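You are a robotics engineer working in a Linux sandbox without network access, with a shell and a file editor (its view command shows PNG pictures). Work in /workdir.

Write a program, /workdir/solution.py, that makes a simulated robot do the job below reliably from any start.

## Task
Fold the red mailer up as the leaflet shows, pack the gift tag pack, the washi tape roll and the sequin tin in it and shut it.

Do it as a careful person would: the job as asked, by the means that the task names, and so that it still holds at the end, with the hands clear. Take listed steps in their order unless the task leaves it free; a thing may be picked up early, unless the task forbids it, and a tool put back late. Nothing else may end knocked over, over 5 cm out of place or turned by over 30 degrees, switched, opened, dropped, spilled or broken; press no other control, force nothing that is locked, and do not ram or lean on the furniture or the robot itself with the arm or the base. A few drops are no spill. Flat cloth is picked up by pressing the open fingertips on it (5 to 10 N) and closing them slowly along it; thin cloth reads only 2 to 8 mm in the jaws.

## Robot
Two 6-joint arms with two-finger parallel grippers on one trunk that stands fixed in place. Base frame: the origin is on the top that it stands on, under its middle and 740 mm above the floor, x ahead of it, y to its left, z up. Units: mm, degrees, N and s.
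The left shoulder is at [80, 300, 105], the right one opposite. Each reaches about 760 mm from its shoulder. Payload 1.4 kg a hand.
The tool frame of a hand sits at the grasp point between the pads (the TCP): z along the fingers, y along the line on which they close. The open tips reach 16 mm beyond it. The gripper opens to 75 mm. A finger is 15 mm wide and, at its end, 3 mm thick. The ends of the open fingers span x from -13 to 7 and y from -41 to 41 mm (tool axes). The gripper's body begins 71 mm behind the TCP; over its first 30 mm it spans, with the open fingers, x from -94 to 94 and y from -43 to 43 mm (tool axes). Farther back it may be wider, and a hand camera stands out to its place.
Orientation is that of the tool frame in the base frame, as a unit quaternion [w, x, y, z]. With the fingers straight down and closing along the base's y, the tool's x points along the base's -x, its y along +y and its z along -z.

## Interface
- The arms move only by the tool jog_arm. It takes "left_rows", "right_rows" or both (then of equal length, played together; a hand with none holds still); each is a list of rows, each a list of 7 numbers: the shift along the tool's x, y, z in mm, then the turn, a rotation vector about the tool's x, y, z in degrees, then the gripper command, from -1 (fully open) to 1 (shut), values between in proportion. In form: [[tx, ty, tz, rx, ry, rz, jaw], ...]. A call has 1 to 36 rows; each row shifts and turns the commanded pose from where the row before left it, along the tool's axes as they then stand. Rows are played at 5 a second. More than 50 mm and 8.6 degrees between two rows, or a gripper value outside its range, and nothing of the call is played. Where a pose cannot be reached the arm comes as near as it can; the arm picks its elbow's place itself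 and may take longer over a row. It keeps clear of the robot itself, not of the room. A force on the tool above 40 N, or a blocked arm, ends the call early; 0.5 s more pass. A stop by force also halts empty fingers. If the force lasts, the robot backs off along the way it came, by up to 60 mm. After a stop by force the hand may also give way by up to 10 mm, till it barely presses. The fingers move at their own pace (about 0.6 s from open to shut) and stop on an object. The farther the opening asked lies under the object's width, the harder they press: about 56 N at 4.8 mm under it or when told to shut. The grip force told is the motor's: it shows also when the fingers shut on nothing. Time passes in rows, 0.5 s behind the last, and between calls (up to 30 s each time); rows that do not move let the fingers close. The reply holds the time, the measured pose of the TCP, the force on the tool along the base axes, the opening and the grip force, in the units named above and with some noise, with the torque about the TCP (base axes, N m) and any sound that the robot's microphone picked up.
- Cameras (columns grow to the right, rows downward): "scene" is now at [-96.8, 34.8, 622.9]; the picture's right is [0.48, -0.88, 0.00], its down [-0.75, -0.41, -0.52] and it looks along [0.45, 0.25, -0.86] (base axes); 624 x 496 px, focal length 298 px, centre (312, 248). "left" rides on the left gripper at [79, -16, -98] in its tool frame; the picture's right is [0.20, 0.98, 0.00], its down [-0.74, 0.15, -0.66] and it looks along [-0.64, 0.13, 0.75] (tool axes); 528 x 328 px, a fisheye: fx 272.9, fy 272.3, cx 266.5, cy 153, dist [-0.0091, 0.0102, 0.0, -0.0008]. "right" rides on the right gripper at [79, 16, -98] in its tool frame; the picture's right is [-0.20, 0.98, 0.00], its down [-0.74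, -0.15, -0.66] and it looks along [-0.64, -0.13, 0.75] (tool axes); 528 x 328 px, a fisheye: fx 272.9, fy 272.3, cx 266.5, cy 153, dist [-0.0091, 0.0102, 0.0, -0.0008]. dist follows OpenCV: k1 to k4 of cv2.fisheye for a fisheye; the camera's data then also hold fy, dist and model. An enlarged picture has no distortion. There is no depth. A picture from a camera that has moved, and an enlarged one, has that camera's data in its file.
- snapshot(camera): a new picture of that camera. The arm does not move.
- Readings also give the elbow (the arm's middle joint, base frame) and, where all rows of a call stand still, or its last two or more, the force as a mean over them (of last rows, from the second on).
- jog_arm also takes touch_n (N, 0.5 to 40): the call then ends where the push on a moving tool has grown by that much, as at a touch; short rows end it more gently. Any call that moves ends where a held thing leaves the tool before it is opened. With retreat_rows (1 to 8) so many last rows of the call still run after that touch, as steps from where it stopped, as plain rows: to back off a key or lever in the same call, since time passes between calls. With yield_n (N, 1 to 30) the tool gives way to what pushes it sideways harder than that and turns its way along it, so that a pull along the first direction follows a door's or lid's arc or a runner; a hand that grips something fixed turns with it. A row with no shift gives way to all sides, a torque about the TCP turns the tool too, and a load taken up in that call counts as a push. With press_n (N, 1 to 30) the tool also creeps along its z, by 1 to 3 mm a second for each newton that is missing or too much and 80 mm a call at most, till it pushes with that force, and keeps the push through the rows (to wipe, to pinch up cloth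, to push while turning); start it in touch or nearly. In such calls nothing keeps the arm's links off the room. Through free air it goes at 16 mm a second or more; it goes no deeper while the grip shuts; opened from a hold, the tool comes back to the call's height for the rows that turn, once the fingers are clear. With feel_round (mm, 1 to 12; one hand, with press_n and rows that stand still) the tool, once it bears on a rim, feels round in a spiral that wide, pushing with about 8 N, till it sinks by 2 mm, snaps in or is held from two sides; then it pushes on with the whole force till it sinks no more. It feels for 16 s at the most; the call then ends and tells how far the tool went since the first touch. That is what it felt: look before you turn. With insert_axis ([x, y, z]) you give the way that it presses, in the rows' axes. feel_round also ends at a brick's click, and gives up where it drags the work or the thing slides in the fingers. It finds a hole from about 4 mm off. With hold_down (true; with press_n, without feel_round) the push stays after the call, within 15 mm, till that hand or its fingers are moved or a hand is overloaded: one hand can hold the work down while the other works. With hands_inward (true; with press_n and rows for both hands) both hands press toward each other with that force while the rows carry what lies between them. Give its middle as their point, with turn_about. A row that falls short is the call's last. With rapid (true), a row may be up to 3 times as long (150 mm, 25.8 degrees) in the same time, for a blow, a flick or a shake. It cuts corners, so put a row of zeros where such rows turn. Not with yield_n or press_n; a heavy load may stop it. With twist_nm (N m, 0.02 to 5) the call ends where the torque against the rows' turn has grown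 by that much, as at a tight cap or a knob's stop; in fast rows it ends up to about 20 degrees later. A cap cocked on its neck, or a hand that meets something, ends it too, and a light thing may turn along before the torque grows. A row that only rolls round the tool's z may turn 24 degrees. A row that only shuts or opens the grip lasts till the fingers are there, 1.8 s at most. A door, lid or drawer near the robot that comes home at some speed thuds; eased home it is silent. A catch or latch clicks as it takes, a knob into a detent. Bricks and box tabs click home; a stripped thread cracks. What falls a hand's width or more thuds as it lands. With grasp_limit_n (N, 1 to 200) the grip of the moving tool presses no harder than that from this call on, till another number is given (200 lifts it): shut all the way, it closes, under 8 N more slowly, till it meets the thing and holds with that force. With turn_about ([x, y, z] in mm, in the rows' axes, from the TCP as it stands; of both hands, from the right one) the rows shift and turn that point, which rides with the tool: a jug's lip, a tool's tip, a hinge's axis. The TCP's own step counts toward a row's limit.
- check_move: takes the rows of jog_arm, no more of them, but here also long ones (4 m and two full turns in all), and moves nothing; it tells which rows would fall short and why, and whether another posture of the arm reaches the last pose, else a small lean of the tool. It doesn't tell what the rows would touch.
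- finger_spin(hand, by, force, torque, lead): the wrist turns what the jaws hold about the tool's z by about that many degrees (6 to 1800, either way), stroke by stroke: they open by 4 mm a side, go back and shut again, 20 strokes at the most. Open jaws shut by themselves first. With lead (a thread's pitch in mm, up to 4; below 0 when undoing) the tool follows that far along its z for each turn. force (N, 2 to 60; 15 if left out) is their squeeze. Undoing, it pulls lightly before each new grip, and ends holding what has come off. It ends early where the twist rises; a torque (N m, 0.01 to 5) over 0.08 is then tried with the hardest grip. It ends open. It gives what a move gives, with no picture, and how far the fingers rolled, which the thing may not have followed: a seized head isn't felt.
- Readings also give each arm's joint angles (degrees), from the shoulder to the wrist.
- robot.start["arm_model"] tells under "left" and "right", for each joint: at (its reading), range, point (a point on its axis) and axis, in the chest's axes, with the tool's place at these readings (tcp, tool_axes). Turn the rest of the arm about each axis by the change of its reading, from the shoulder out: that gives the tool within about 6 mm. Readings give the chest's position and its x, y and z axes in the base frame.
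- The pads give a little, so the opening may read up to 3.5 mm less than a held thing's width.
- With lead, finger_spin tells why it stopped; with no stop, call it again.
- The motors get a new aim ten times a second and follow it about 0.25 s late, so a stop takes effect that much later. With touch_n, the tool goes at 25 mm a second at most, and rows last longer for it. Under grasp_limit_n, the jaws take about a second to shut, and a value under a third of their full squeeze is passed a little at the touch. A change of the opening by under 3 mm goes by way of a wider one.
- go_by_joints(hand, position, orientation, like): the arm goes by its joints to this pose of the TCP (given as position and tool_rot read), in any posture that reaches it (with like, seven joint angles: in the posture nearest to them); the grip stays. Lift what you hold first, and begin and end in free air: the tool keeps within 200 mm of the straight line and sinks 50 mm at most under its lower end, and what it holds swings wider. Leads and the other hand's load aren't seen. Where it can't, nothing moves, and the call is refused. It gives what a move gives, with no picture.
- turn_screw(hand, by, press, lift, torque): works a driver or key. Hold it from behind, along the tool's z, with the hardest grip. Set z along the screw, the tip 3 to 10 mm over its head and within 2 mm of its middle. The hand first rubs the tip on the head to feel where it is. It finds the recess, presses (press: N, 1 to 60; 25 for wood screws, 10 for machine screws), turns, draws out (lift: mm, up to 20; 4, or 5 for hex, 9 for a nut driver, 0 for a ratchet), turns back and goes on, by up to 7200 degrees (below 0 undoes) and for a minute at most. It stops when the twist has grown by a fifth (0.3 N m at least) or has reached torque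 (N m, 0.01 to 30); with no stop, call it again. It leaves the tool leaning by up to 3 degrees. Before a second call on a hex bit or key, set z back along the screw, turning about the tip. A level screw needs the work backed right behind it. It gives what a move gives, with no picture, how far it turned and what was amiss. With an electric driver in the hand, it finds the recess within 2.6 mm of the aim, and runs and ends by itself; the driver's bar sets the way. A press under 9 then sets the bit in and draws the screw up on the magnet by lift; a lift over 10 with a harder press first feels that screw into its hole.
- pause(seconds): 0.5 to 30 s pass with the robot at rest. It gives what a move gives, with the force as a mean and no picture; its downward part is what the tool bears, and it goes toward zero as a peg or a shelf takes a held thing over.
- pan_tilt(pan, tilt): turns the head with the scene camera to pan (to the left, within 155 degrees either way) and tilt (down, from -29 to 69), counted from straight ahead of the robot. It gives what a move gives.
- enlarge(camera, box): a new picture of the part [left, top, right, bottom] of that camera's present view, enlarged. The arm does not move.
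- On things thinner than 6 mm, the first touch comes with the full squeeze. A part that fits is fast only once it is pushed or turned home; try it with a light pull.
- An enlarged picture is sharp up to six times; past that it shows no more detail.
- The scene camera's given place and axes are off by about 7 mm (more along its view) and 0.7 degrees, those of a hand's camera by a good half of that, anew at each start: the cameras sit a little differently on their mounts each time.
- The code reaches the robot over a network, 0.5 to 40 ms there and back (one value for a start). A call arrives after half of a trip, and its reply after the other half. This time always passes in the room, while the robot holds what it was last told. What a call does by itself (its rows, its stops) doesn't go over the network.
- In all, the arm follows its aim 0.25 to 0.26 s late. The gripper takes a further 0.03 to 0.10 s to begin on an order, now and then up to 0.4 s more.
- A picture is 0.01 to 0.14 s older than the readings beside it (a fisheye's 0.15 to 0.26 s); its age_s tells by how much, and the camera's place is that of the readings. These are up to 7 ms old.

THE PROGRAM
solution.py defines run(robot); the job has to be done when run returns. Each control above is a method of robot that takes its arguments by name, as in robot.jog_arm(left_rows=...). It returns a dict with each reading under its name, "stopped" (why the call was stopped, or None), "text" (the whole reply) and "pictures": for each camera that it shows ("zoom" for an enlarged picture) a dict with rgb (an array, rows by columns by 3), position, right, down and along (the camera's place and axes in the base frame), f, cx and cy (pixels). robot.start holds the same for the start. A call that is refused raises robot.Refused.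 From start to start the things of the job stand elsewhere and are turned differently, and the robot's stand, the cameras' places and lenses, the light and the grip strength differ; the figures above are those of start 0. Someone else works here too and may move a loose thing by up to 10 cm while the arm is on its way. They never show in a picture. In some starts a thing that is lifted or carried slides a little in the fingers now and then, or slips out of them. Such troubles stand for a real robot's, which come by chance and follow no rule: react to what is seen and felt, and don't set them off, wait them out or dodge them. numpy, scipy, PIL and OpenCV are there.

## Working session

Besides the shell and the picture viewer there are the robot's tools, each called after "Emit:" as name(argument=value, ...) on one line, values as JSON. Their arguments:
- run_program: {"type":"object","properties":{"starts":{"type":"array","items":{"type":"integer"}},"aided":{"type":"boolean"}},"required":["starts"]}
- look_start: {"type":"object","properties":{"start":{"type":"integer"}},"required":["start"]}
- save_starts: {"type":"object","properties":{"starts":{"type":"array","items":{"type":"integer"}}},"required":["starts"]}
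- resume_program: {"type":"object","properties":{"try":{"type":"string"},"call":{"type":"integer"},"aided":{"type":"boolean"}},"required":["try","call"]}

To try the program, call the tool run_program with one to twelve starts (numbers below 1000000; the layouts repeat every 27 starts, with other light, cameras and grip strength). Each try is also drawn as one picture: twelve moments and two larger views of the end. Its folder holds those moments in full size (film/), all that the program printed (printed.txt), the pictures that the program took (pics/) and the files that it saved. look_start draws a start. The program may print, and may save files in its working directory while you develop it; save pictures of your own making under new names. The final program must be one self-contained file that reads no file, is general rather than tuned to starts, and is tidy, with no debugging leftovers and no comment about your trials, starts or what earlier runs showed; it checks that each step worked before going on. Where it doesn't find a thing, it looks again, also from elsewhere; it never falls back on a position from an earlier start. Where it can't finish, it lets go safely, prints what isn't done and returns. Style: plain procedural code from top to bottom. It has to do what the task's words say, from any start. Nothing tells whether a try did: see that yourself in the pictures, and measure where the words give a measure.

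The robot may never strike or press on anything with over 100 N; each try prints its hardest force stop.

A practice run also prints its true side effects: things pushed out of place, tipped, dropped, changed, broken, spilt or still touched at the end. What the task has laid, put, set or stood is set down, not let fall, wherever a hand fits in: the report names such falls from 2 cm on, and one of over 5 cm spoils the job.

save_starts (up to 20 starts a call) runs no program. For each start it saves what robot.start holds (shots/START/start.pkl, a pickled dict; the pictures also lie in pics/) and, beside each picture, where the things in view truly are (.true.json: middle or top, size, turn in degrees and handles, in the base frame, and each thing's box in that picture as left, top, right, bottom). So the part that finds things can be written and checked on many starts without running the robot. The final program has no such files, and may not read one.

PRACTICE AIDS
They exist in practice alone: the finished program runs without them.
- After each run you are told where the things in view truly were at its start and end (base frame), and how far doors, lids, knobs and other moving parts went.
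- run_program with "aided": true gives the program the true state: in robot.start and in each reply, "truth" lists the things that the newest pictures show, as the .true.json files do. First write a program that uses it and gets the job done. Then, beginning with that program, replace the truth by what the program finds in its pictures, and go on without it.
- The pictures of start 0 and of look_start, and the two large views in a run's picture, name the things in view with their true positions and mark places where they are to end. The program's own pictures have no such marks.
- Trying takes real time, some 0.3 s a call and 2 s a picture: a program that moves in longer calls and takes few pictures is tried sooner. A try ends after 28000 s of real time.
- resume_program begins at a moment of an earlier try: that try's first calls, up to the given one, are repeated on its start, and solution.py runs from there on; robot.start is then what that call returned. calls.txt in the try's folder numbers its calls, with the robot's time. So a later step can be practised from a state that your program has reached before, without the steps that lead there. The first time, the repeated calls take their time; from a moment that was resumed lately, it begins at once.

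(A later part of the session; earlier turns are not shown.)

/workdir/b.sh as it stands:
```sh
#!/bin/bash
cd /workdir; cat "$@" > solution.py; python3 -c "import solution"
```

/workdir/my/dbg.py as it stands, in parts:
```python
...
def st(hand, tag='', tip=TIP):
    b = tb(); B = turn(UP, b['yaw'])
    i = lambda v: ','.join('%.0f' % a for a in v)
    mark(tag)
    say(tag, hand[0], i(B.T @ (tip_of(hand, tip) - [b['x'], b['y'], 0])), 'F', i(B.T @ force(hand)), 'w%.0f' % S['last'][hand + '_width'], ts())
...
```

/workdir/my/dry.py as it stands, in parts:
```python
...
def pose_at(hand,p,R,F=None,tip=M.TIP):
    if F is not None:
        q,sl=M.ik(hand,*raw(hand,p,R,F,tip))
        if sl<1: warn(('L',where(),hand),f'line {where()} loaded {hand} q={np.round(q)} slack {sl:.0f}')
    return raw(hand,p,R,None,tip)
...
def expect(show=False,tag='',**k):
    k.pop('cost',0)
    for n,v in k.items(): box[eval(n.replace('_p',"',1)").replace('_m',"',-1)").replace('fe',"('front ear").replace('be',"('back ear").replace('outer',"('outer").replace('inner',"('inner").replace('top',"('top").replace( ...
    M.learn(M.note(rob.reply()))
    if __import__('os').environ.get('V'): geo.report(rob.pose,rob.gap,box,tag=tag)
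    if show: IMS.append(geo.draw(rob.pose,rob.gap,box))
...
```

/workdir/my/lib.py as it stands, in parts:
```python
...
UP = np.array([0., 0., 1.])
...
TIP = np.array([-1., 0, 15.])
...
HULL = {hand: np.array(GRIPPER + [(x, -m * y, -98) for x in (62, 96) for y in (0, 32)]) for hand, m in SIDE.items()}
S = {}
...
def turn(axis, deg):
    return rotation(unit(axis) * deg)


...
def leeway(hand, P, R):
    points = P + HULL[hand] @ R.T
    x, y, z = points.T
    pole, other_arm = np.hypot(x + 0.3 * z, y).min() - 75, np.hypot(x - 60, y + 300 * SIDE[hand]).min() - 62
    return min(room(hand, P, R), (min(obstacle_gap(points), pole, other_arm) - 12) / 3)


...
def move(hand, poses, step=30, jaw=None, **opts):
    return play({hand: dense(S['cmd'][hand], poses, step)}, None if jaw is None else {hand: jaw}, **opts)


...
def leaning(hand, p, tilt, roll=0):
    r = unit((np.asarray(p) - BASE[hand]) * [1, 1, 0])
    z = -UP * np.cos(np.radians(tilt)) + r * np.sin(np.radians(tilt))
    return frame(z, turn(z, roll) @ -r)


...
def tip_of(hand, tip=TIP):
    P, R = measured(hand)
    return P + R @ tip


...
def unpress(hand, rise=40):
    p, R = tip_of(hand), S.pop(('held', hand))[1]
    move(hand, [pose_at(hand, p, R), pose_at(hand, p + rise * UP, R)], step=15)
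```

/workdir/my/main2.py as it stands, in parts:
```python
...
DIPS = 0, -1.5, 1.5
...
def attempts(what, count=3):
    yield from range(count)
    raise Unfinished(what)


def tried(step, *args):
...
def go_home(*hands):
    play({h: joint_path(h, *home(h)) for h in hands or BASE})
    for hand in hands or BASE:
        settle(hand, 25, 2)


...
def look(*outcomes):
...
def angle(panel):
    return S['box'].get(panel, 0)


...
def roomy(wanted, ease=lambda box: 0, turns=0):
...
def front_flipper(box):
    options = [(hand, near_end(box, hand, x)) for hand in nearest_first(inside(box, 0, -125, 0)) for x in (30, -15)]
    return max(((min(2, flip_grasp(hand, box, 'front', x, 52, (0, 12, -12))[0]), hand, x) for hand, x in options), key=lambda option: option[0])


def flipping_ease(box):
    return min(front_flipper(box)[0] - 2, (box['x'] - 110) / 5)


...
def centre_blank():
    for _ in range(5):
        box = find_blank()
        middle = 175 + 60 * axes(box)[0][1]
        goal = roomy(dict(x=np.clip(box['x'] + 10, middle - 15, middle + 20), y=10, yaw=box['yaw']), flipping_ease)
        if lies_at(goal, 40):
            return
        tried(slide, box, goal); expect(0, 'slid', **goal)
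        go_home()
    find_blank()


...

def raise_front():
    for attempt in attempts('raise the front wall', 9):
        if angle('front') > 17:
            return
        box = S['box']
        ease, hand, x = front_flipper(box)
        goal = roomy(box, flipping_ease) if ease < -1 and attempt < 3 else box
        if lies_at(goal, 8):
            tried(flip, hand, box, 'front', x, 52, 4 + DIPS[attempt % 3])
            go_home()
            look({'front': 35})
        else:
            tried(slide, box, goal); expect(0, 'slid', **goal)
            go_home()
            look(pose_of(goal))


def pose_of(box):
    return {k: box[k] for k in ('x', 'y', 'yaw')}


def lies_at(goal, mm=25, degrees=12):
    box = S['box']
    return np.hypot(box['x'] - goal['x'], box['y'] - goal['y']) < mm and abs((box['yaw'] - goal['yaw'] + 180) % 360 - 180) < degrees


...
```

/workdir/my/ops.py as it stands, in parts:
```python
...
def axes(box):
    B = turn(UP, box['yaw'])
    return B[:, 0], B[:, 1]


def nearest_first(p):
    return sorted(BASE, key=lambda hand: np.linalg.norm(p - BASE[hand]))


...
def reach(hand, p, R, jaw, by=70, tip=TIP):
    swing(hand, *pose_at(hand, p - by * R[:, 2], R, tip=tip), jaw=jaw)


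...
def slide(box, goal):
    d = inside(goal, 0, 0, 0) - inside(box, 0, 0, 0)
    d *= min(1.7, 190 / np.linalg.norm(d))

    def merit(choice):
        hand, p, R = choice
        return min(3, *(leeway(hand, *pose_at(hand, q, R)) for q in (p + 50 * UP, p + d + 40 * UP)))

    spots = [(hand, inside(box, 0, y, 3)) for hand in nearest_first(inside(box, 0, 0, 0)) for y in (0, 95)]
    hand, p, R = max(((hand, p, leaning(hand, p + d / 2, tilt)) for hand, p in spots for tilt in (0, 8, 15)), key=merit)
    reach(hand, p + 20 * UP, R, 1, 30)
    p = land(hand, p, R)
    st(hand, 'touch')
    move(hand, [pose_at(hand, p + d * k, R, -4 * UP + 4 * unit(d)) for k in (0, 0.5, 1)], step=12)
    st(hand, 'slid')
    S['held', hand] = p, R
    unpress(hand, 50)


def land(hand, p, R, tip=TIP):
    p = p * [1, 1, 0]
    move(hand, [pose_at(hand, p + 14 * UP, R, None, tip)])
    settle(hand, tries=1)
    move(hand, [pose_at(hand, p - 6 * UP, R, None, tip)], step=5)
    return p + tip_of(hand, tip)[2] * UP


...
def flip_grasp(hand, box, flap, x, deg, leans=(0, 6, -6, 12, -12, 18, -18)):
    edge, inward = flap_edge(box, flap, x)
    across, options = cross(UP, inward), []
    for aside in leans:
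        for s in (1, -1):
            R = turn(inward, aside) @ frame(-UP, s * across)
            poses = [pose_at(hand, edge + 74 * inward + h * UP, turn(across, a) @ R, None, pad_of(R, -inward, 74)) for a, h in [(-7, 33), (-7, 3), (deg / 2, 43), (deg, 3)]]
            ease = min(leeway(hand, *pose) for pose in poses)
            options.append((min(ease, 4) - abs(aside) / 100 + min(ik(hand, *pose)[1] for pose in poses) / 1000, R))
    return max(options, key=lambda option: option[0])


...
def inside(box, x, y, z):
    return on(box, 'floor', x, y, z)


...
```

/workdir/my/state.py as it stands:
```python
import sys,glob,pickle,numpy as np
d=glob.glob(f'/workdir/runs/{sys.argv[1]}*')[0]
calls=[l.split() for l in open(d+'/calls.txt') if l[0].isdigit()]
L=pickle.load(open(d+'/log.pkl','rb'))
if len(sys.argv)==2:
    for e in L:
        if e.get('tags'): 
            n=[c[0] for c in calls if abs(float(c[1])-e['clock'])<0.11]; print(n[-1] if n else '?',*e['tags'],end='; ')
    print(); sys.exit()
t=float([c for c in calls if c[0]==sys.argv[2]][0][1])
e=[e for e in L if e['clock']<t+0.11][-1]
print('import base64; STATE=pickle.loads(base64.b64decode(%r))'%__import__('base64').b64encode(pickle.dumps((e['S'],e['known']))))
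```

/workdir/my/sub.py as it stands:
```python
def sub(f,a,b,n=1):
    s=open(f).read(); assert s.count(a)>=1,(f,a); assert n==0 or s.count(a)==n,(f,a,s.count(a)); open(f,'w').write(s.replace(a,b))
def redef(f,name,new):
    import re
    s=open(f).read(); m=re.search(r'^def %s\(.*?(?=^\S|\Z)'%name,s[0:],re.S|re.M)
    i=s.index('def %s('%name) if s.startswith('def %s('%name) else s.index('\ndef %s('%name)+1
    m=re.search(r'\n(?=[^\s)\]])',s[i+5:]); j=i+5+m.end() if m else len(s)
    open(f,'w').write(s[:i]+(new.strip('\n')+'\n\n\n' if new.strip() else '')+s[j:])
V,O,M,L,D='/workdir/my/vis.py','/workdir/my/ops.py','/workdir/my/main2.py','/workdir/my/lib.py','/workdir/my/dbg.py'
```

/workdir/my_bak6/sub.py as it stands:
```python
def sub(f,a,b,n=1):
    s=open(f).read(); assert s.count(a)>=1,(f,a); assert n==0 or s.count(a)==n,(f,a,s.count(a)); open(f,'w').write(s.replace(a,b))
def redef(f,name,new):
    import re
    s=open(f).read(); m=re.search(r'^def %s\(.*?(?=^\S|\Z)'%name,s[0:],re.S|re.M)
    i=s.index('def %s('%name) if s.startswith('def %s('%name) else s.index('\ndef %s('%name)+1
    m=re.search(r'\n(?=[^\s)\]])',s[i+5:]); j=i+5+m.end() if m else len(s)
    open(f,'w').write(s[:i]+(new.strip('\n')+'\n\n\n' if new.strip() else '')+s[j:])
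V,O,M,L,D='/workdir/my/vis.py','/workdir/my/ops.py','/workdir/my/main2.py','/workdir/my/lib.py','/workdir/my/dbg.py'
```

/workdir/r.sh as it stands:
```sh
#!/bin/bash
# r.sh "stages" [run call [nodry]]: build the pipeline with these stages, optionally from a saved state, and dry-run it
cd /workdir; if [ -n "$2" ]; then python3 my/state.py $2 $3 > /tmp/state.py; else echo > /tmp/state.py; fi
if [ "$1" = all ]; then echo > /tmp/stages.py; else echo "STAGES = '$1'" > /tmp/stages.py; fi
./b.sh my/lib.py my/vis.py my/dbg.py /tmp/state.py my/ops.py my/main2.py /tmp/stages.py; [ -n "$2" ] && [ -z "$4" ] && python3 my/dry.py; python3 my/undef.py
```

```bash
cd /workdir; cat > /tmp/e.py <<'E'
exec(open('/workdir/my/sub.py').read())
sub(O,"def land(hand, p, R, tip=TIP):",'''def pivoted(box, degrees):
    pivot = inside(box, 0, -70, 0)
    x, y, _ = pivot + turn(UP, degrees) @ (inside(box, 0, 0, 0) - pivot)
    return dict(x=x, y=y, yaw=box['yaw'] + degrees)


def shove(box, degrees):
    m, stops = np.sign(degrees), [pivoted(box, a) for a in np.linspace(0, degrees, 6)]
    p, middle = inside(box, 104 * m, 268, 0), inside(stops[2], 80 * m, 264, 0)
    hand = nearest_first(middle)[0]
    R = max((leaning(hand, middle, tilt) for tilt in (15, 25, 35)), key=lambda R: min(6, leeway(hand, *pose_at(hand, p + 3 * UP, R))))
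    reach(hand, p + 20 * UP, R, 1, 30)
    land(hand, p, R)
    for stop in stops:
        move(hand, [pose_at(hand, inside(stop, 82 * m, 264, tip_of(hand)[2]), R, -4 * UP - 1.5 * m * axes(stop)[0])], step=8)
        st(hand, 'shove'); expect(0, 'shove', **stop)
    S['held', hand] = p, R
    unpress(hand, 50)


def land(hand, p, R, tip=TIP):''')
redef(M,'raise_front','''def make_room():
    box = S['box']
    goals = {degrees: roomy(pivoted(box, degrees), flipping_ease) for degrees in (0, 48, -48)}
    degrees = min(goals, key=lambda d: goals[d]['cost'] + abs(d) / 6)
    if degrees:
        tried(shove, box, degrees)
    elif not lies_at(goals[0], 8):
        tried(slide, box, goals[0]); expect(0, 'slid', **goals[0])
    go_home()
    look(pivoted(box, degrees) if degrees else pose_of(goals[0]))


def raise_front():
    for attempt in attempts('raise the front wall', 10):
        if angle('front') > 17:
            return
        ease, hand, x = front_flipper(S['box'])
        if ease < 0 and attempt < 5:
            make_room()
        else:
            tried(flip, hand, S['box'], 'front', x, 52, 4 + DIPS[attempt % 3])
            go_home()
            look({'front': 35})
''')
sub(M,"        if lies_at(goal, 40):\n            return\n        tried(slide","        if lies_at(goal, 40) or goal['cost'] > 15:\n            return\n        tried(slide")
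E
python3 /tmp/e.py; ./r.sh all; for s in 7 8; do echo "## $s"; timeout 280 python3 my/dry.py $s "survey front_up back_up" 2>&1 | cut -c1-170 > /tmp/d$s.txt & done; wait; cat /tmp/d7.txt /tmp/d8.txt; ls shots
```

```text
## 7
## 8
ROOMY (135,10,274)  [ 46. 148.   0.] 31
ROOMY (127,131,274)  [60.  6.  0.] 27
ROOMY (100,181,322)  [ 34. -20.   0.] 2
ROOMY (108,77,226)  [ 54. -20.   0.] 2
ROOMY (100,181,322)  [ 34. -20.   0.] 2
ROOMY (45,195,370)  [68. -8.  0.] 3
ROOMY (127,131,274)  [60.  6.  0.] 27
!! line swing:280<reach:896<slide:913 left clearance 14
!! line swing:280<reach:896<slide:913 self l.cam-upper 4
!! line land:944<slide:914<tried:1627 left clearance -6
!! line land:944<slide:914<tried:1627 self l.cam-upper -3
!! line land:946<slide:914<tried:1627 left clearance -14
!! line land:946<slide:914<tried:1627 self l.cam-upper -10
!! line slide:916<tried:1627<make_room:1776 left clearance -17
!! line slide:916<tried:1627<make_room:1776 self l.cam-upper -13
!! line unpress:398<slide:919<tried:1627 left clearance 17
flip ease left 3.281018777632903 [-0.2  0.2 -1. ]
!! line land:946<flip:973<tried:1627 left fing-1 z=-8
!! line flip:974<tried:1627<raise_front:1789 left fing-1 z=-8
!! line flip:978<tried:1627<raise_front:1789 left fing-1 z=-12
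!! line grip:268<flip:980<tried:1627 left fing+1 z=-8
!! line grip:268<flip:980<tried:1627 left fing-1 z=-9
!! line flip:988<tried:1627<raise_front:1789 left body z=5
!! line flip:988<tried:1627<raise_front:1789 left rack z=5
!! line flip:992<tried:1627<raise_front:1789 left body z=-0
!! line flip:996<tried:1627<raise_front:1789 left fing+1 z=-19
!! line flip:998<tried:1627<raise_front:1789 left fing+1 z=-12
ROOMY (272,97,185)  [-54.   0.   2.] 2
ROOMY (272,-97,-5)  [  0. -14.  -3.] 1
ROOMY (168,136,268)  [-20.   0.   0.] 1
ROOMY (176,129,254)  [-28.   0.   0.] 1
ROOMY (185,123,241)  [-34.   6.   0.] 1
ROOMY (193,116,228)  [-28.   0.   0.] 1
ROOMY (217,-2,340)  [-14.   6.   0.] 1
ROOMY (231,-29,343)  [-34.   0.   0.] 1
ROOMY (244,-57,346)  [ -8. -26.   0.] 1
ROOMY (258,-84,349)  [  0. -14.   0.] 1
carry {'left': 4, 'right': 11}
ROOMY (217,-2,340)  [-14.   6.   0.] 1
ROOMY (231,-29,343)  [-34.   0.   0.] 1
ROOMY (244,-57,346)  [ -8. -26.   0.] 1
ROOMY (258,-84,349)  [  0. -14.   0.] 1
carry right 115.8 (272,-111,352) 
flip ease left 3.9477525657414017 [ 0.1 -0.  -1. ]
!! line flip:978<tried:1627<raise_back:1824 left fing+1 z=-10
!! line flip:996<tried:1627<raise_back:1824 left fing-1 z=-14
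!! line flip:998<tried:1627<raise_back:1824 left fing-1 z=-8
ROOMY (285,-55,-48)  [ 0. 28.  0.] 1
carry right 116.0 (285,-27,-48) 
ROOMY (284,-22,304)  [ 0. 14.  0.] 1
ROOMY (284,-19,299)  [ 0. 14.  0.] 1
ROOMY (283,-16,295)  [ 6. 14.  0.] 1
ROOMY (282,-14,291)  [ 0. 20.  0.] 1
ROOMY (282,-11,287)  [ 0. 20.  0.] 1
ROOMY (282,-8,283)  [ 0. 14.  0.] 1
ROOMY (281,-5,278)  [ 0. 14.  0.] 1
carry right 116.0 (280,0,270) 
done
calls 129 rows 925
ROOMY (137,10,283)  [ 46. 172.   0.] 17
ROOMY (148,90,283)  [ 26. 100.   0.] 11
ROOMY (114,135,331)  [28. 26.  0.] 2
ROOMY (137,34,235)  [-6. 14.  0.] 19
!! line land:946<shove:934<tried:1627 left fing+1 z=-9
!! line land:946<shove:934<tried:1627 left fing-1 z=-9
!! line shove:936<tried:1627<make_room:1774 left fing+1 z=-9
!! line shove:936<tried:1627<make_room:1774 left fing-1 z=-9
!! line unpress:398<shove:939<tried:1627 left fing+1 z=-9
!! line unpress:398<shove:939<tried:1627 left fing-1 z=-9
ROOMY (114,135,-29)  [28. 26.  0.] 2
ROOMY (57,140,19)  [54.  0.  0.] 2
ROOMY (148,90,-77)  [ 26. 100.   0.] 11
flip ease left 3.836159086612819 [-0.3  0.1 -1. ]
!! line land:946<flip:973<tried:1627 left fing-1 z=-8
!! line flip:974<tried:1627<raise_front:1789 left fing-1 z=-8
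!! line flip:978<tried:1627<raise_front:1789 left fing-1 z=-12
!! line grip:268<flip:980<tried:1627 left fing+1 z=-8
!! line grip:268<flip:980<tried:1627 left fing-1 z=-9
!! line flip:988<tried:1627<raise_front:1789 left body z=5
!! line flip:988<tried:1627<raise_front:1789 left rack z=5
!! line flip:992<tried:1627<raise_front:1789 left body z=-0
!! line flip:996<tried:1627<raise_front:1789 left fing+1 z=-19
!! line flip:998<tried:1627<raise_front:1789 left fing+1 z=-12
ROOMY (272,97,185)  [-54.  12.   5.] 2
ROOMY (272,-97,-5)  [-54.    6.   -6.5] 10
ROOMY (172,140,-85)  [-26.   8.   0.] 1
ROOMY (180,135,-100)  [-34.  12.   0.] 1
ROOMY (187,130,-114)  [-40.  28.   0.] 2
ROOMY (195,125,-128)  [-46.  28.   0.] 2
ROOMY (203,119,-142)  [-34.  12.   0.] 2
ROOMY (210,114,-156)  [-8.  0.  0.] 0
ROOMY (195,-15,-17)  [-14.   0.   0.] 1
ROOMY (203,-41,-15)  [-26.   8.   0.] 1
ROOMY (210,-66,-13)  [-40.   0.   0.] 2
carry {'left': 5, 'right': 11}
ROOMY (195,-15,-17)  [-14.   0.   0.] 1
ROOMY (203,-41,-15)  [-26.   8.   0.] 1
ROOMY (210,-66,-13)  [-40.   0.   0.] 2
carry right 116.0 (218,-91,-12) 
flip ease left 4.007881567466029 [ 0.  0. -1.]
!! line flip:978<tried:1627<raise_back:1824 left fing+1 z=-10
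!! line flip:996<tried:1627<raise_back:1824 left fing-1 z=-13
ROOMY (285,-55,-48)  [-68.  60.   0.] 4
ROOMY (218,-81,-15)  [-48.   8.   0.] 2
ROOMY (218,-72,-19)  [-48.   8.   0.] 2
ROOMY (218,-62,-22)  [-48.   8.   0.] 2
ROOMY (218,-53,-26)  [-28.  14.   0.] 1
ROOMY (218,-43,-30)  [-28.  14.   0.] 1
ROOMY (217,-33,-33)  [-14.  14.   0.] 1
ROOMY (217,-24,-37)  [-8. 14.  0.] 1
ROOMY (217,-14,-41)  [-6.  8.  0.] 1
carry right 115.9 (217,5,-48) 
ROOMY (280,0,270)  [-8. 26.  0.] 1
carry right 116.0 (272,26,270) 
done
calls 129 rows 925
0
1
10
11
12
13
14
15
16
17
18
19
2
20
21
22
23
24
25
26
27
28
29
3
30
34
35
39
4
5
6
61
62
66
7
8
88
89
9
93
```

```bash
cd /workdir; cat > /tmp/e.py <<'E'
exec(open('/workdir/my/sub.py').read())
sub(M,"(box['x'] - 110) / 5","(box['x'] - 190) / 5")
sub(O,"for q in (p + 50 * UP, p + d + 40 * UP)))","for q in (p, p + 50 * UP, p + d, p + d + 40 * UP)))")
sub(O,"for y in (0, 95)]","for y in (0, 95, 186)]")
sub(M,"        if ease < 0 and attempt < 5:","        if (ease < 0 or S['box']['x'] < 165) and attempt < 5:")
E
python3 /tmp/e.py; ./r.sh all; for s in 7 8; do timeout 280 python3 my/dry.py $s "survey front_up" 2>&1 | cut -c1-170 > /tmp/d$s.txt & done; wait; cat /tmp/d7.txt /tmp/d8.txt | grep -v "fing.*z="
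```

```text
ROOMY (135,10,274)  [ 46. 148.   0.] 31
ROOMY (127,131,274)  [60.  6.  0.] 27
ROOMY (100,181,322)  [94.  0.  0.] 4
ROOMY (108,77,226)  [ 80. -26.   0.] 5
ROOMY (100,181,322)  [94.  0.  0.] 4
ROOMY (45,195,370)  [132.   0.   0.] 13
ROOMY (127,131,274)  [60.  6.  0.] 27
!! line land:944<slide:914<tried:1627 left clearance 15
!! line land:946<slide:914<tried:1627 left clearance 14
!! line slide:916<tried:1627<make_room:1776 left clearance 9
!! line slide:916<tried:1627<make_room:1776 self l.cam-upper 6
flip ease left 3.964258359731333 [-0.1  0.1 -1. ]
ROOMY (272,97,185)  [-54.   0.   2.] 2
ROOMY (272,-97,-5)  [  0. -14.  -3.] 1
ROOMY (199,164,295)  [-28.   0.   0.] 1
ROOMY (201,156,282)  [-46.  28.   0.] 2
ROOMY (204,148,268)  [-54.   0.   0.] 2
ROOMY (206,139,254)  [-54.  12.   0.] 2
ROOMY (209,131,241)  [-60.   0.   0.] 2
ROOMY (211,122,228)  [-40.  28.   0.] 2
ROOMY (213,114,214)  [-8.  0.  0.] 0
ROOMY (225,64,334)  [-14.   0.   0.] 1
ROOMY (233,35,337)  [-28.   0.   0.] 1
ROOMY (241,6,340)  [-40.   0.   0.] 2
ROOMY (249,-23,343)  [-28. -40.   0.] 2
ROOMY (256,-53,346)  [-12. -28.   0.] 1
ROOMY (264,-82,349)  [ -6. -14.   0.] 1
carry {'left': 4, 'right': 11}
ROOMY (225,64,334)  [-14.   0.   0.] 1
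ROOMY (233,35,337)  [-28.   0.   0.] 1
ROOMY (241,6,340)  [-40.   0.   0.] 2
ROOMY (249,-23,343)  [-28. -40.   0.] 2
ROOMY (256,-53,346)  [-12. -28.   0.] 1
ROOMY (264,-82,349)  [ -6. -14.   0.] 1
carry right 116.0 (272,-111,352) 
done
calls 62 rows 553
ROOMY (137,10,283)  [ 34. 172.   0.] 21
ROOMY (148,90,283)  [ 26. 106.   0.] 16
ROOMY (114,135,331)  [80.  0.  0.] 3
ROOMY (137,34,235)  [ 60. -40.   0.] 29
ROOMY (114,135,-29)  [80.  0.  0.] 3
ROOMY (57,140,19)  [132.   0.   0.] 6
ROOMY (148,90,-77)  [ 26. 106.   0.] 16
flip ease left 3.899246875538335 [-0.2  0.1 -1. ]
!! line flip:988<tried:1627<raise_front:1789 left body z=4
ROOMY (272,97,185)  [-54.  12.   5.] 2
ROOMY (272,-97,-5)  [-54.    6.   -6.5] 10
ROOMY (201,128,-71)  [-40.   0.   0.] 2
ROOMY (203,125,-85)  [-60.   8.   0.] 2
ROOMY (206,122,-100)  [-60.  26.   0.] 3
ROOMY (208,120,-114)  [-66.  28.   0.] 3
ROOMY (211,117,-128)  [-60.  34.   0.] 3
ROOMY (213,114,-142)  [-40. -34.   0.] 2
ROOMY (216,112,-156)  [-14.   0.   0.] 1
ROOMY (203,45,-22)  [-8.  6.  0.] 0
ROOMY (206,22,-20)  [-14.  12.   0.] 1
ROOMY (208,-0,-18)  [-20.  14.   0.] 1
ROOMY (211,-23,-17)  [-28.  12.   0.] 1
ROOMY (213,-46,-15)  [-40.   0.   0.] 2
ROOMY (216,-68,-13)  [-46.   8.   0.] 2
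carry {'left': 5, 'right': 11}
ROOMY (203,45,-22)  [-8.  6.  0.] 0
ROOMY (206,22,-20)  [-14.  12.   0.] 1
ROOMY (208,-0,-18)  [-20.  14.   0.] 1
ROOMY (211,-23,-17)  [-28.  12.   0.] 1
ROOMY (213,-46,-15)  [-40.   0.   0.] 2
ROOMY (216,-68,-13)  [-46.   8.   0.] 2
carry right 116.0 (218,-91,-12) 
done
calls 62 rows 550
```

```bash
cd /workdir; cat > /tmp/e.py <<'E'
exec(open('/workdir/my/sub.py').read())
sub(O,"inside(box, 0, y, 3)) for hand in nearest_first(inside(box, 0, 0, 0)) for y in (0, 95, 186)]","inside(box, x, y, 3)) for hand in nearest_first(inside(box, 0, 0, 0))\n             for x, y in [(0, 0), (0, 95), (0, 186), (130, 0), (-130, 0)]]")
sub(M,"(box['x'] - 190) / 5)","(box['x'] - 190) / 5, (135 - box['y']) / 5)")
E
python3 /tmp/e.py; ./r.sh all; for s in 7 8; do timeout 280 python3 my/dry.py $s "survey front_up" 2>&1 | cut -c1-170 > /tmp/d$s.txt & done; wait; cat /tmp/d7.txt /tmp/d8.txt | grep -v "fing.*z=" | grep -v "^ROOMY (2"; for s in 0 21; do timeout 280 python3 my/dry.py $s 2>&1 | cut -c1-170 > /tmp/d$s.txt & done; wait; cat /tmp/d0.txt /tmp/d21.txt | grep -v "fing.*z="
```

```text
ROOMY (135,10,274)  [ 20. 146.   0.] 29
ROOMY (127,131,274)  [60.  6.  0.] 27
ROOMY (100,181,322)  [ 94. -48.   0.] 4
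ROOMY (108,77,226)  [ 80. -26.   0.] 5
ROOMY (100,181,322)  [ 94. -48.   0.] 4
ROOMY (45,195,370)  [132. -52.   0.] 13
ROOMY (127,131,274)  [60.  6.  0.] 27
flip ease left 3.9636375936405908 [-0.1  0.1 -1. ]
ROOMY (199,126,295)  [-34.   0.   0.] 1
carry {'left': 4, 'right': 11}
carry right 116.0 (272,-111,352) 
done
calls 62 rows 559
ROOMY (137,10,283)  [ 28. 146.   0.] 24
ROOMY (148,90,283)  [14. 66.  0.] 21
ROOMY (114,135,331)  [80. -8.  0.] 3
ROOMY (137,34,235)  [ 60. -40.   0.] 29
ROOMY (114,135,-29)  [80. -8.  0.] 3
ROOMY (57,140,19)  [132.  -6.   0.] 6
ROOMY (148,90,-77)  [14. 66.  0.] 21
flip ease left 3.834760367599578 [-0.3  0.1 -1. ]
!! line flip:989<tried:1628<raise_front:1790 left body z=5
!! line flip:989<tried:1628<raise_front:1790 left rack z=5
!! line flip:993<tried:1628<raise_front:1790 left body z=-0
carry {'left': 5, 'right': 11}
carry right 116.0 (218,-91,-12) 
done
calls 62 rows 549
flip ease left 4.022787876264021 [ 0.  0. -1.]
carry {'left': 11, 'right': 11}
carry left 116.0 (272,97,185) 
flip ease right 3.94886980040187 [ 0.1  0.  -1. ]
carry left 116.0 (285,55,228) 
carry left 116.0 (280,0,270) 
!! line swing:280<reach:896<fold_ear:1085 left clearance 15
!! line swing:280<reach:896<fold_ear:1085 right clearance 15
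!! line roll_side:1144<build_side:1877<tried:1628 self l.body-r.body 7
!! ['play', 'swing', 'reach', 'hold_wall'] right sweeps ('top', 1) 12 row 18
done
calls 365 rows 2389
flip ease left 4.017042866975478 [ 0.  0. -1.]
carry {'left': 11, 'right': 11}
carry left 116.0 (272,97,185) 
flip ease right 3.94886980040187 [ 0.1  0.  -1. ]
carry left 116.0 (285,55,228) 
carry left 116.0 (280,0,270) 
!! line swing:280<reach:896<fold_ear:1085 left clearance 15
!! line swing:280<reach:896<fold_ear:1085 right clearance 15
!! line roll_side:1144<build_side:1877<tried:1628 self l.body-r.body 7
!! ['play', 'swing', 'reach', 'hold_wall'] right sweeps ('top', 1) 12 row 18
done
calls 365 rows 2428
```

```bash
cd /workdir; cat > /tmp/e.py <<'E'
exec(open('/workdir/my/sub.py').read())
sub(O,"            ease = min(leeway(hand, *pose) for pose in poses)\n","            P, Q = poses[-1]\n            ease = min((P + HULL[hand] @ Q.T)[HULL[hand][:, 2] < -50, 2].min() / 3 - 4, *(leeway(hand, *pose) for pose in poses))\n")
E
python3 /tmp/e.py; ./r.sh all;  timeout 280 python3 my/dry.py 8 "survey front_up" 2>&1 | cut -c1-170 | grep -v "fing.*z=" | grep -v "^ROOMY (2"; python3 my/state.py 083_start32 | tr ';' '\n' | grep -n "erect_side"
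```

```text
ROOMY (137,10,283)  [ 28. 146.   0.] 24
ROOMY (148,90,283)  [14. 66.  0.] 21
ROOMY (114,135,331)  [80. -8.  0.] 3
ROOMY (137,34,235)  [ 60. -40.   0.] 29
ROOMY (114,135,-29)  [80. -8.  0.] 3
ROOMY (57,140,19)  [132.  -6.   0.] 6
ROOMY (148,90,-77)  [14. 66.  0.] 21
flip ease left 3.834760367599578 [-0.3  0.1 -1. ]
!! line flip:990<tried:1629<raise_front:1791 left body z=5
!! line flip:990<tried:1629<raise_front:1791 left rack z=5
!! line flip:994<tried:1629<raise_front:1791 left body z=-0
carry {'left': 5, 'right': 11}
carry right 116.0 (218,-91,-12) 
done
calls 62 rows 549
101: 275 free L:erect_side
113: 304 L:erect_side
118: 320 free L:erect_side
138: 359 L:erect_side
143: 377 free L:erect_side
169: 431 L:erect_side
174: 449 free L:erect_side
201: 504 L:erect_side
```

```bash
cd /workdir; V=1 ./r.sh "side1" 083_start32 275 2>&1 | cut -c1-330 | head -30
```

```text
under | l q=[-53 -18 144  16 -18  32] sl=31 | fing+1/front -1, fing-1/front 1 | r q=[-12  18 129  51  54 -22] sl=34 |  | self r.cam-upper 62
upright | l q=[-53  -6 132  28 -19  33] sl=43 | fing+1/front -1, fing-1/front 2 | r q=[-12  18 129  51  54 -22] sl=34 |  | self r.cam-upper 62
roll | l q=[-53  -6 132  28 -19  33] sl=43 | fing+1/front -1, fing-1/front 2 | r q=[ -4   2 126  57  52  -6] sl=31 | fing+1/inner+1 -1, fing-1/inner+1 -1 | self r.cam-upper 64
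roll | l q=[-53  -6 132  28 -19  33] sl=43 | fing+1/front -1, fing-1/front 2 | r q=[ 25 -13 124  42  27  28] sl=46 | fing+1/inner+1 -1, fing-1/wing+1 11, fing-1/inner+1 -1 | self l.body-r.fing 63
!! line roll_side:1145<build_side:1878<tried:1629 self l.body-r.body 6
roll | l q=[-53  -6 132  28 -19  33] sl=43 | fing+1/front -1, fing-1/front 2 | r q=[ 52  -3 115  48 -16  48] sl=40 | fing+1/inner+1 -1, fing-1/inner+1 -1 | self l.body-r.body 6
open | l q=[-53  -6 132  28 -19  33] sl=43 | fing+1/front -1, fing-1/front 2 | r q=[ 51  -4 116  52 -19  48] sl=36 | fing+1/inner+1 -1 | self l.body-r.body 26
!! line comb_side:1181<build_side:1879<tried:1629 self l.body-r.body 7
comb | l q=[-53  -6 132  28 -19  33] sl=43 | fing+1/front -1, fing-1/front 2 | r q=[ 53   0 118  47 -20  50] sl=41 | fing+1/inner+1 -1, fing-1/outer+1 -1, fing-1/top+1 -1, fing-1/inner+1 1 | self l.body-r.body 7
comb | l q=[-53  -6 132  28 -19  33] sl=43 | fing+1/front -1, fing-1/front 2 | r q=[ 52   0 121  43 -20  50] sl=45 | fing+1/inner+1 -1, fing-1/front ear+1 11, fing-1/back ear+1 8, fing-1/outer+1 -1, fing-1/top+1 -1, fing-1/inner+1 1 | self l.body-r.body 12
comb | l q=[-53  -6 132  28 -19  33] sl=43 | fing+1/front -1, fing-1/front 2 | r q=[ 52   0 124  40 -19  49] sl=48 | fing+1/inner+1 -1, fing-1/front ear+1 11, fing-1/back ear+1 6, fing-1/outer+1 -1, fing-1/top+1 -1, fing-1/inner+1 1 | self l.body-r.body 18
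comb | l q=[-53  -6 132  28 -19  33] sl=43 | fing+1/front -1, fing-1/front 2 | r q=[ 51   0 125  39 -19  48] sl=49 | fing+1/inner+1 -1, fing-1/front ear+1 10, fing-1/back ear+1 4, fing-1/outer+1 -1, fing-1/top+1 -1, fing-1/inner+1 1 | self l.body-r.body 23
pinch | l q=[-53  -6 132  28 -19  33] sl=43 | fing+1/front -1, fing-1/front 2 | r q=[ 50   1 130  32 -19  48] sl=45 | fing+1/front ear+1 1, fing+1/back ear+1 10, fing+1/outer+1 10, fing+1/top+1 4, fing+1/inner+1 4, fing-1/front ear+1 6, fing-1/back ear+1 1, fing-1/outer+1 -1, fing-1/top+1 -1, fing-1/inner+1 6, rack/front ear+1 8
parted | l q=[-53  -6 132  28 -19  33] sl=43 | fing-1/front -1 | r q=[  0 -15 114  65   0   0] sl=23 |  | self r.cam-upper 74
done
calls 28 rows 131
```

```bash
cd /workdir; cat r.sh; wc -l my/*.py; ls runs | tail -20
```

```text
#!/bin/bash
# r.sh "stages" [run call [nodry]]: build the pipeline with these stages, optionally from a saved state, and dry-run it
cd /workdir; if [ -n "$2" ]; then python3 my/state.py $2 $3 > /tmp/state.py; else echo > /tmp/state.py; fi
if [ "$1" = all ]; then echo > /tmp/stages.py; else echo "STAGES = '$1'" > /tmp/stages.py; fi
./b.sh my/lib.py my/vis.py my/dbg.py /tmp/state.py my/ops.py my/main2.py /tmp/stages.py; [ -n "$2" ] && [ -z "$4" ] && python3 my/dry.py; python3 my/undef.py
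     9 my/an.py
    26 my/c1.py
    69 my/cal.py
    48 my/cal2.py
     9 my/cal3.py
    53 my/cal4.py
    35 my/cal5.py
    34 my/cm.py
    73 my/dbg.py
    89 my/dry.py
    12 my/e10.py
     8 my/e11.py
    15 my/e12.py
    10 my/e13.py
     5 my/e14.py
     6 my/e15.py
     6 my/e16.py
     4 my/e17.py
     4 my/e18.py
    15 my/e19.py
    28 my/e20.py
    26 my/e21.py
    13 my/e22.py
     8 my/e23.py
    16 my/e24.py
    10 my/e25.py
    12 my/e26.py
    22 my/e27.py
    16 my/e7.py
    21 my/e8.py
    15 my/e9.py
    71 my/fe.py
    15 my/fl.py
    95 my/geo.py
    14 my/it1.py
    22 my/it2.py
    12 my/it3.py
    24 my/kin.py
     8 my/lg.py
   398 my/lib.py
    13 my/lk.py
   133 my/main1.py
   486 my/main2.py
    16 my/mo.py
    20 my/mont.py
     9 my/ob.py
   747 my/ops.py
    22 my/packsearch.py
    29 my/pr1.py
    27 my/pr2.py
    19 my/pr3.py
    26 my/probe.py
    66 my/rec.py
    23 my/rect.py
    12 my/state.py
    13 my/stiff.py
     9 my/sub.py
     7 my/sum.py
    41 my/t.py
     9 my/tk.py
    38 my/tk1.py
    15 my/top.py
    14 my/tv.py
     7 my/undef.py
    20 my/v1.py
    51 my/views.py
   389 my/vis.py
  3637 total
081_start33
081_start36
081_start37
081_start40
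081_start41
081_start42
081_start44
081_start50
083_start31
083_start32
083_start34
083_start35
083_start50
083_start53
083_start54
083_start55
083_start56
083_start57
083_start7
083_start8
```

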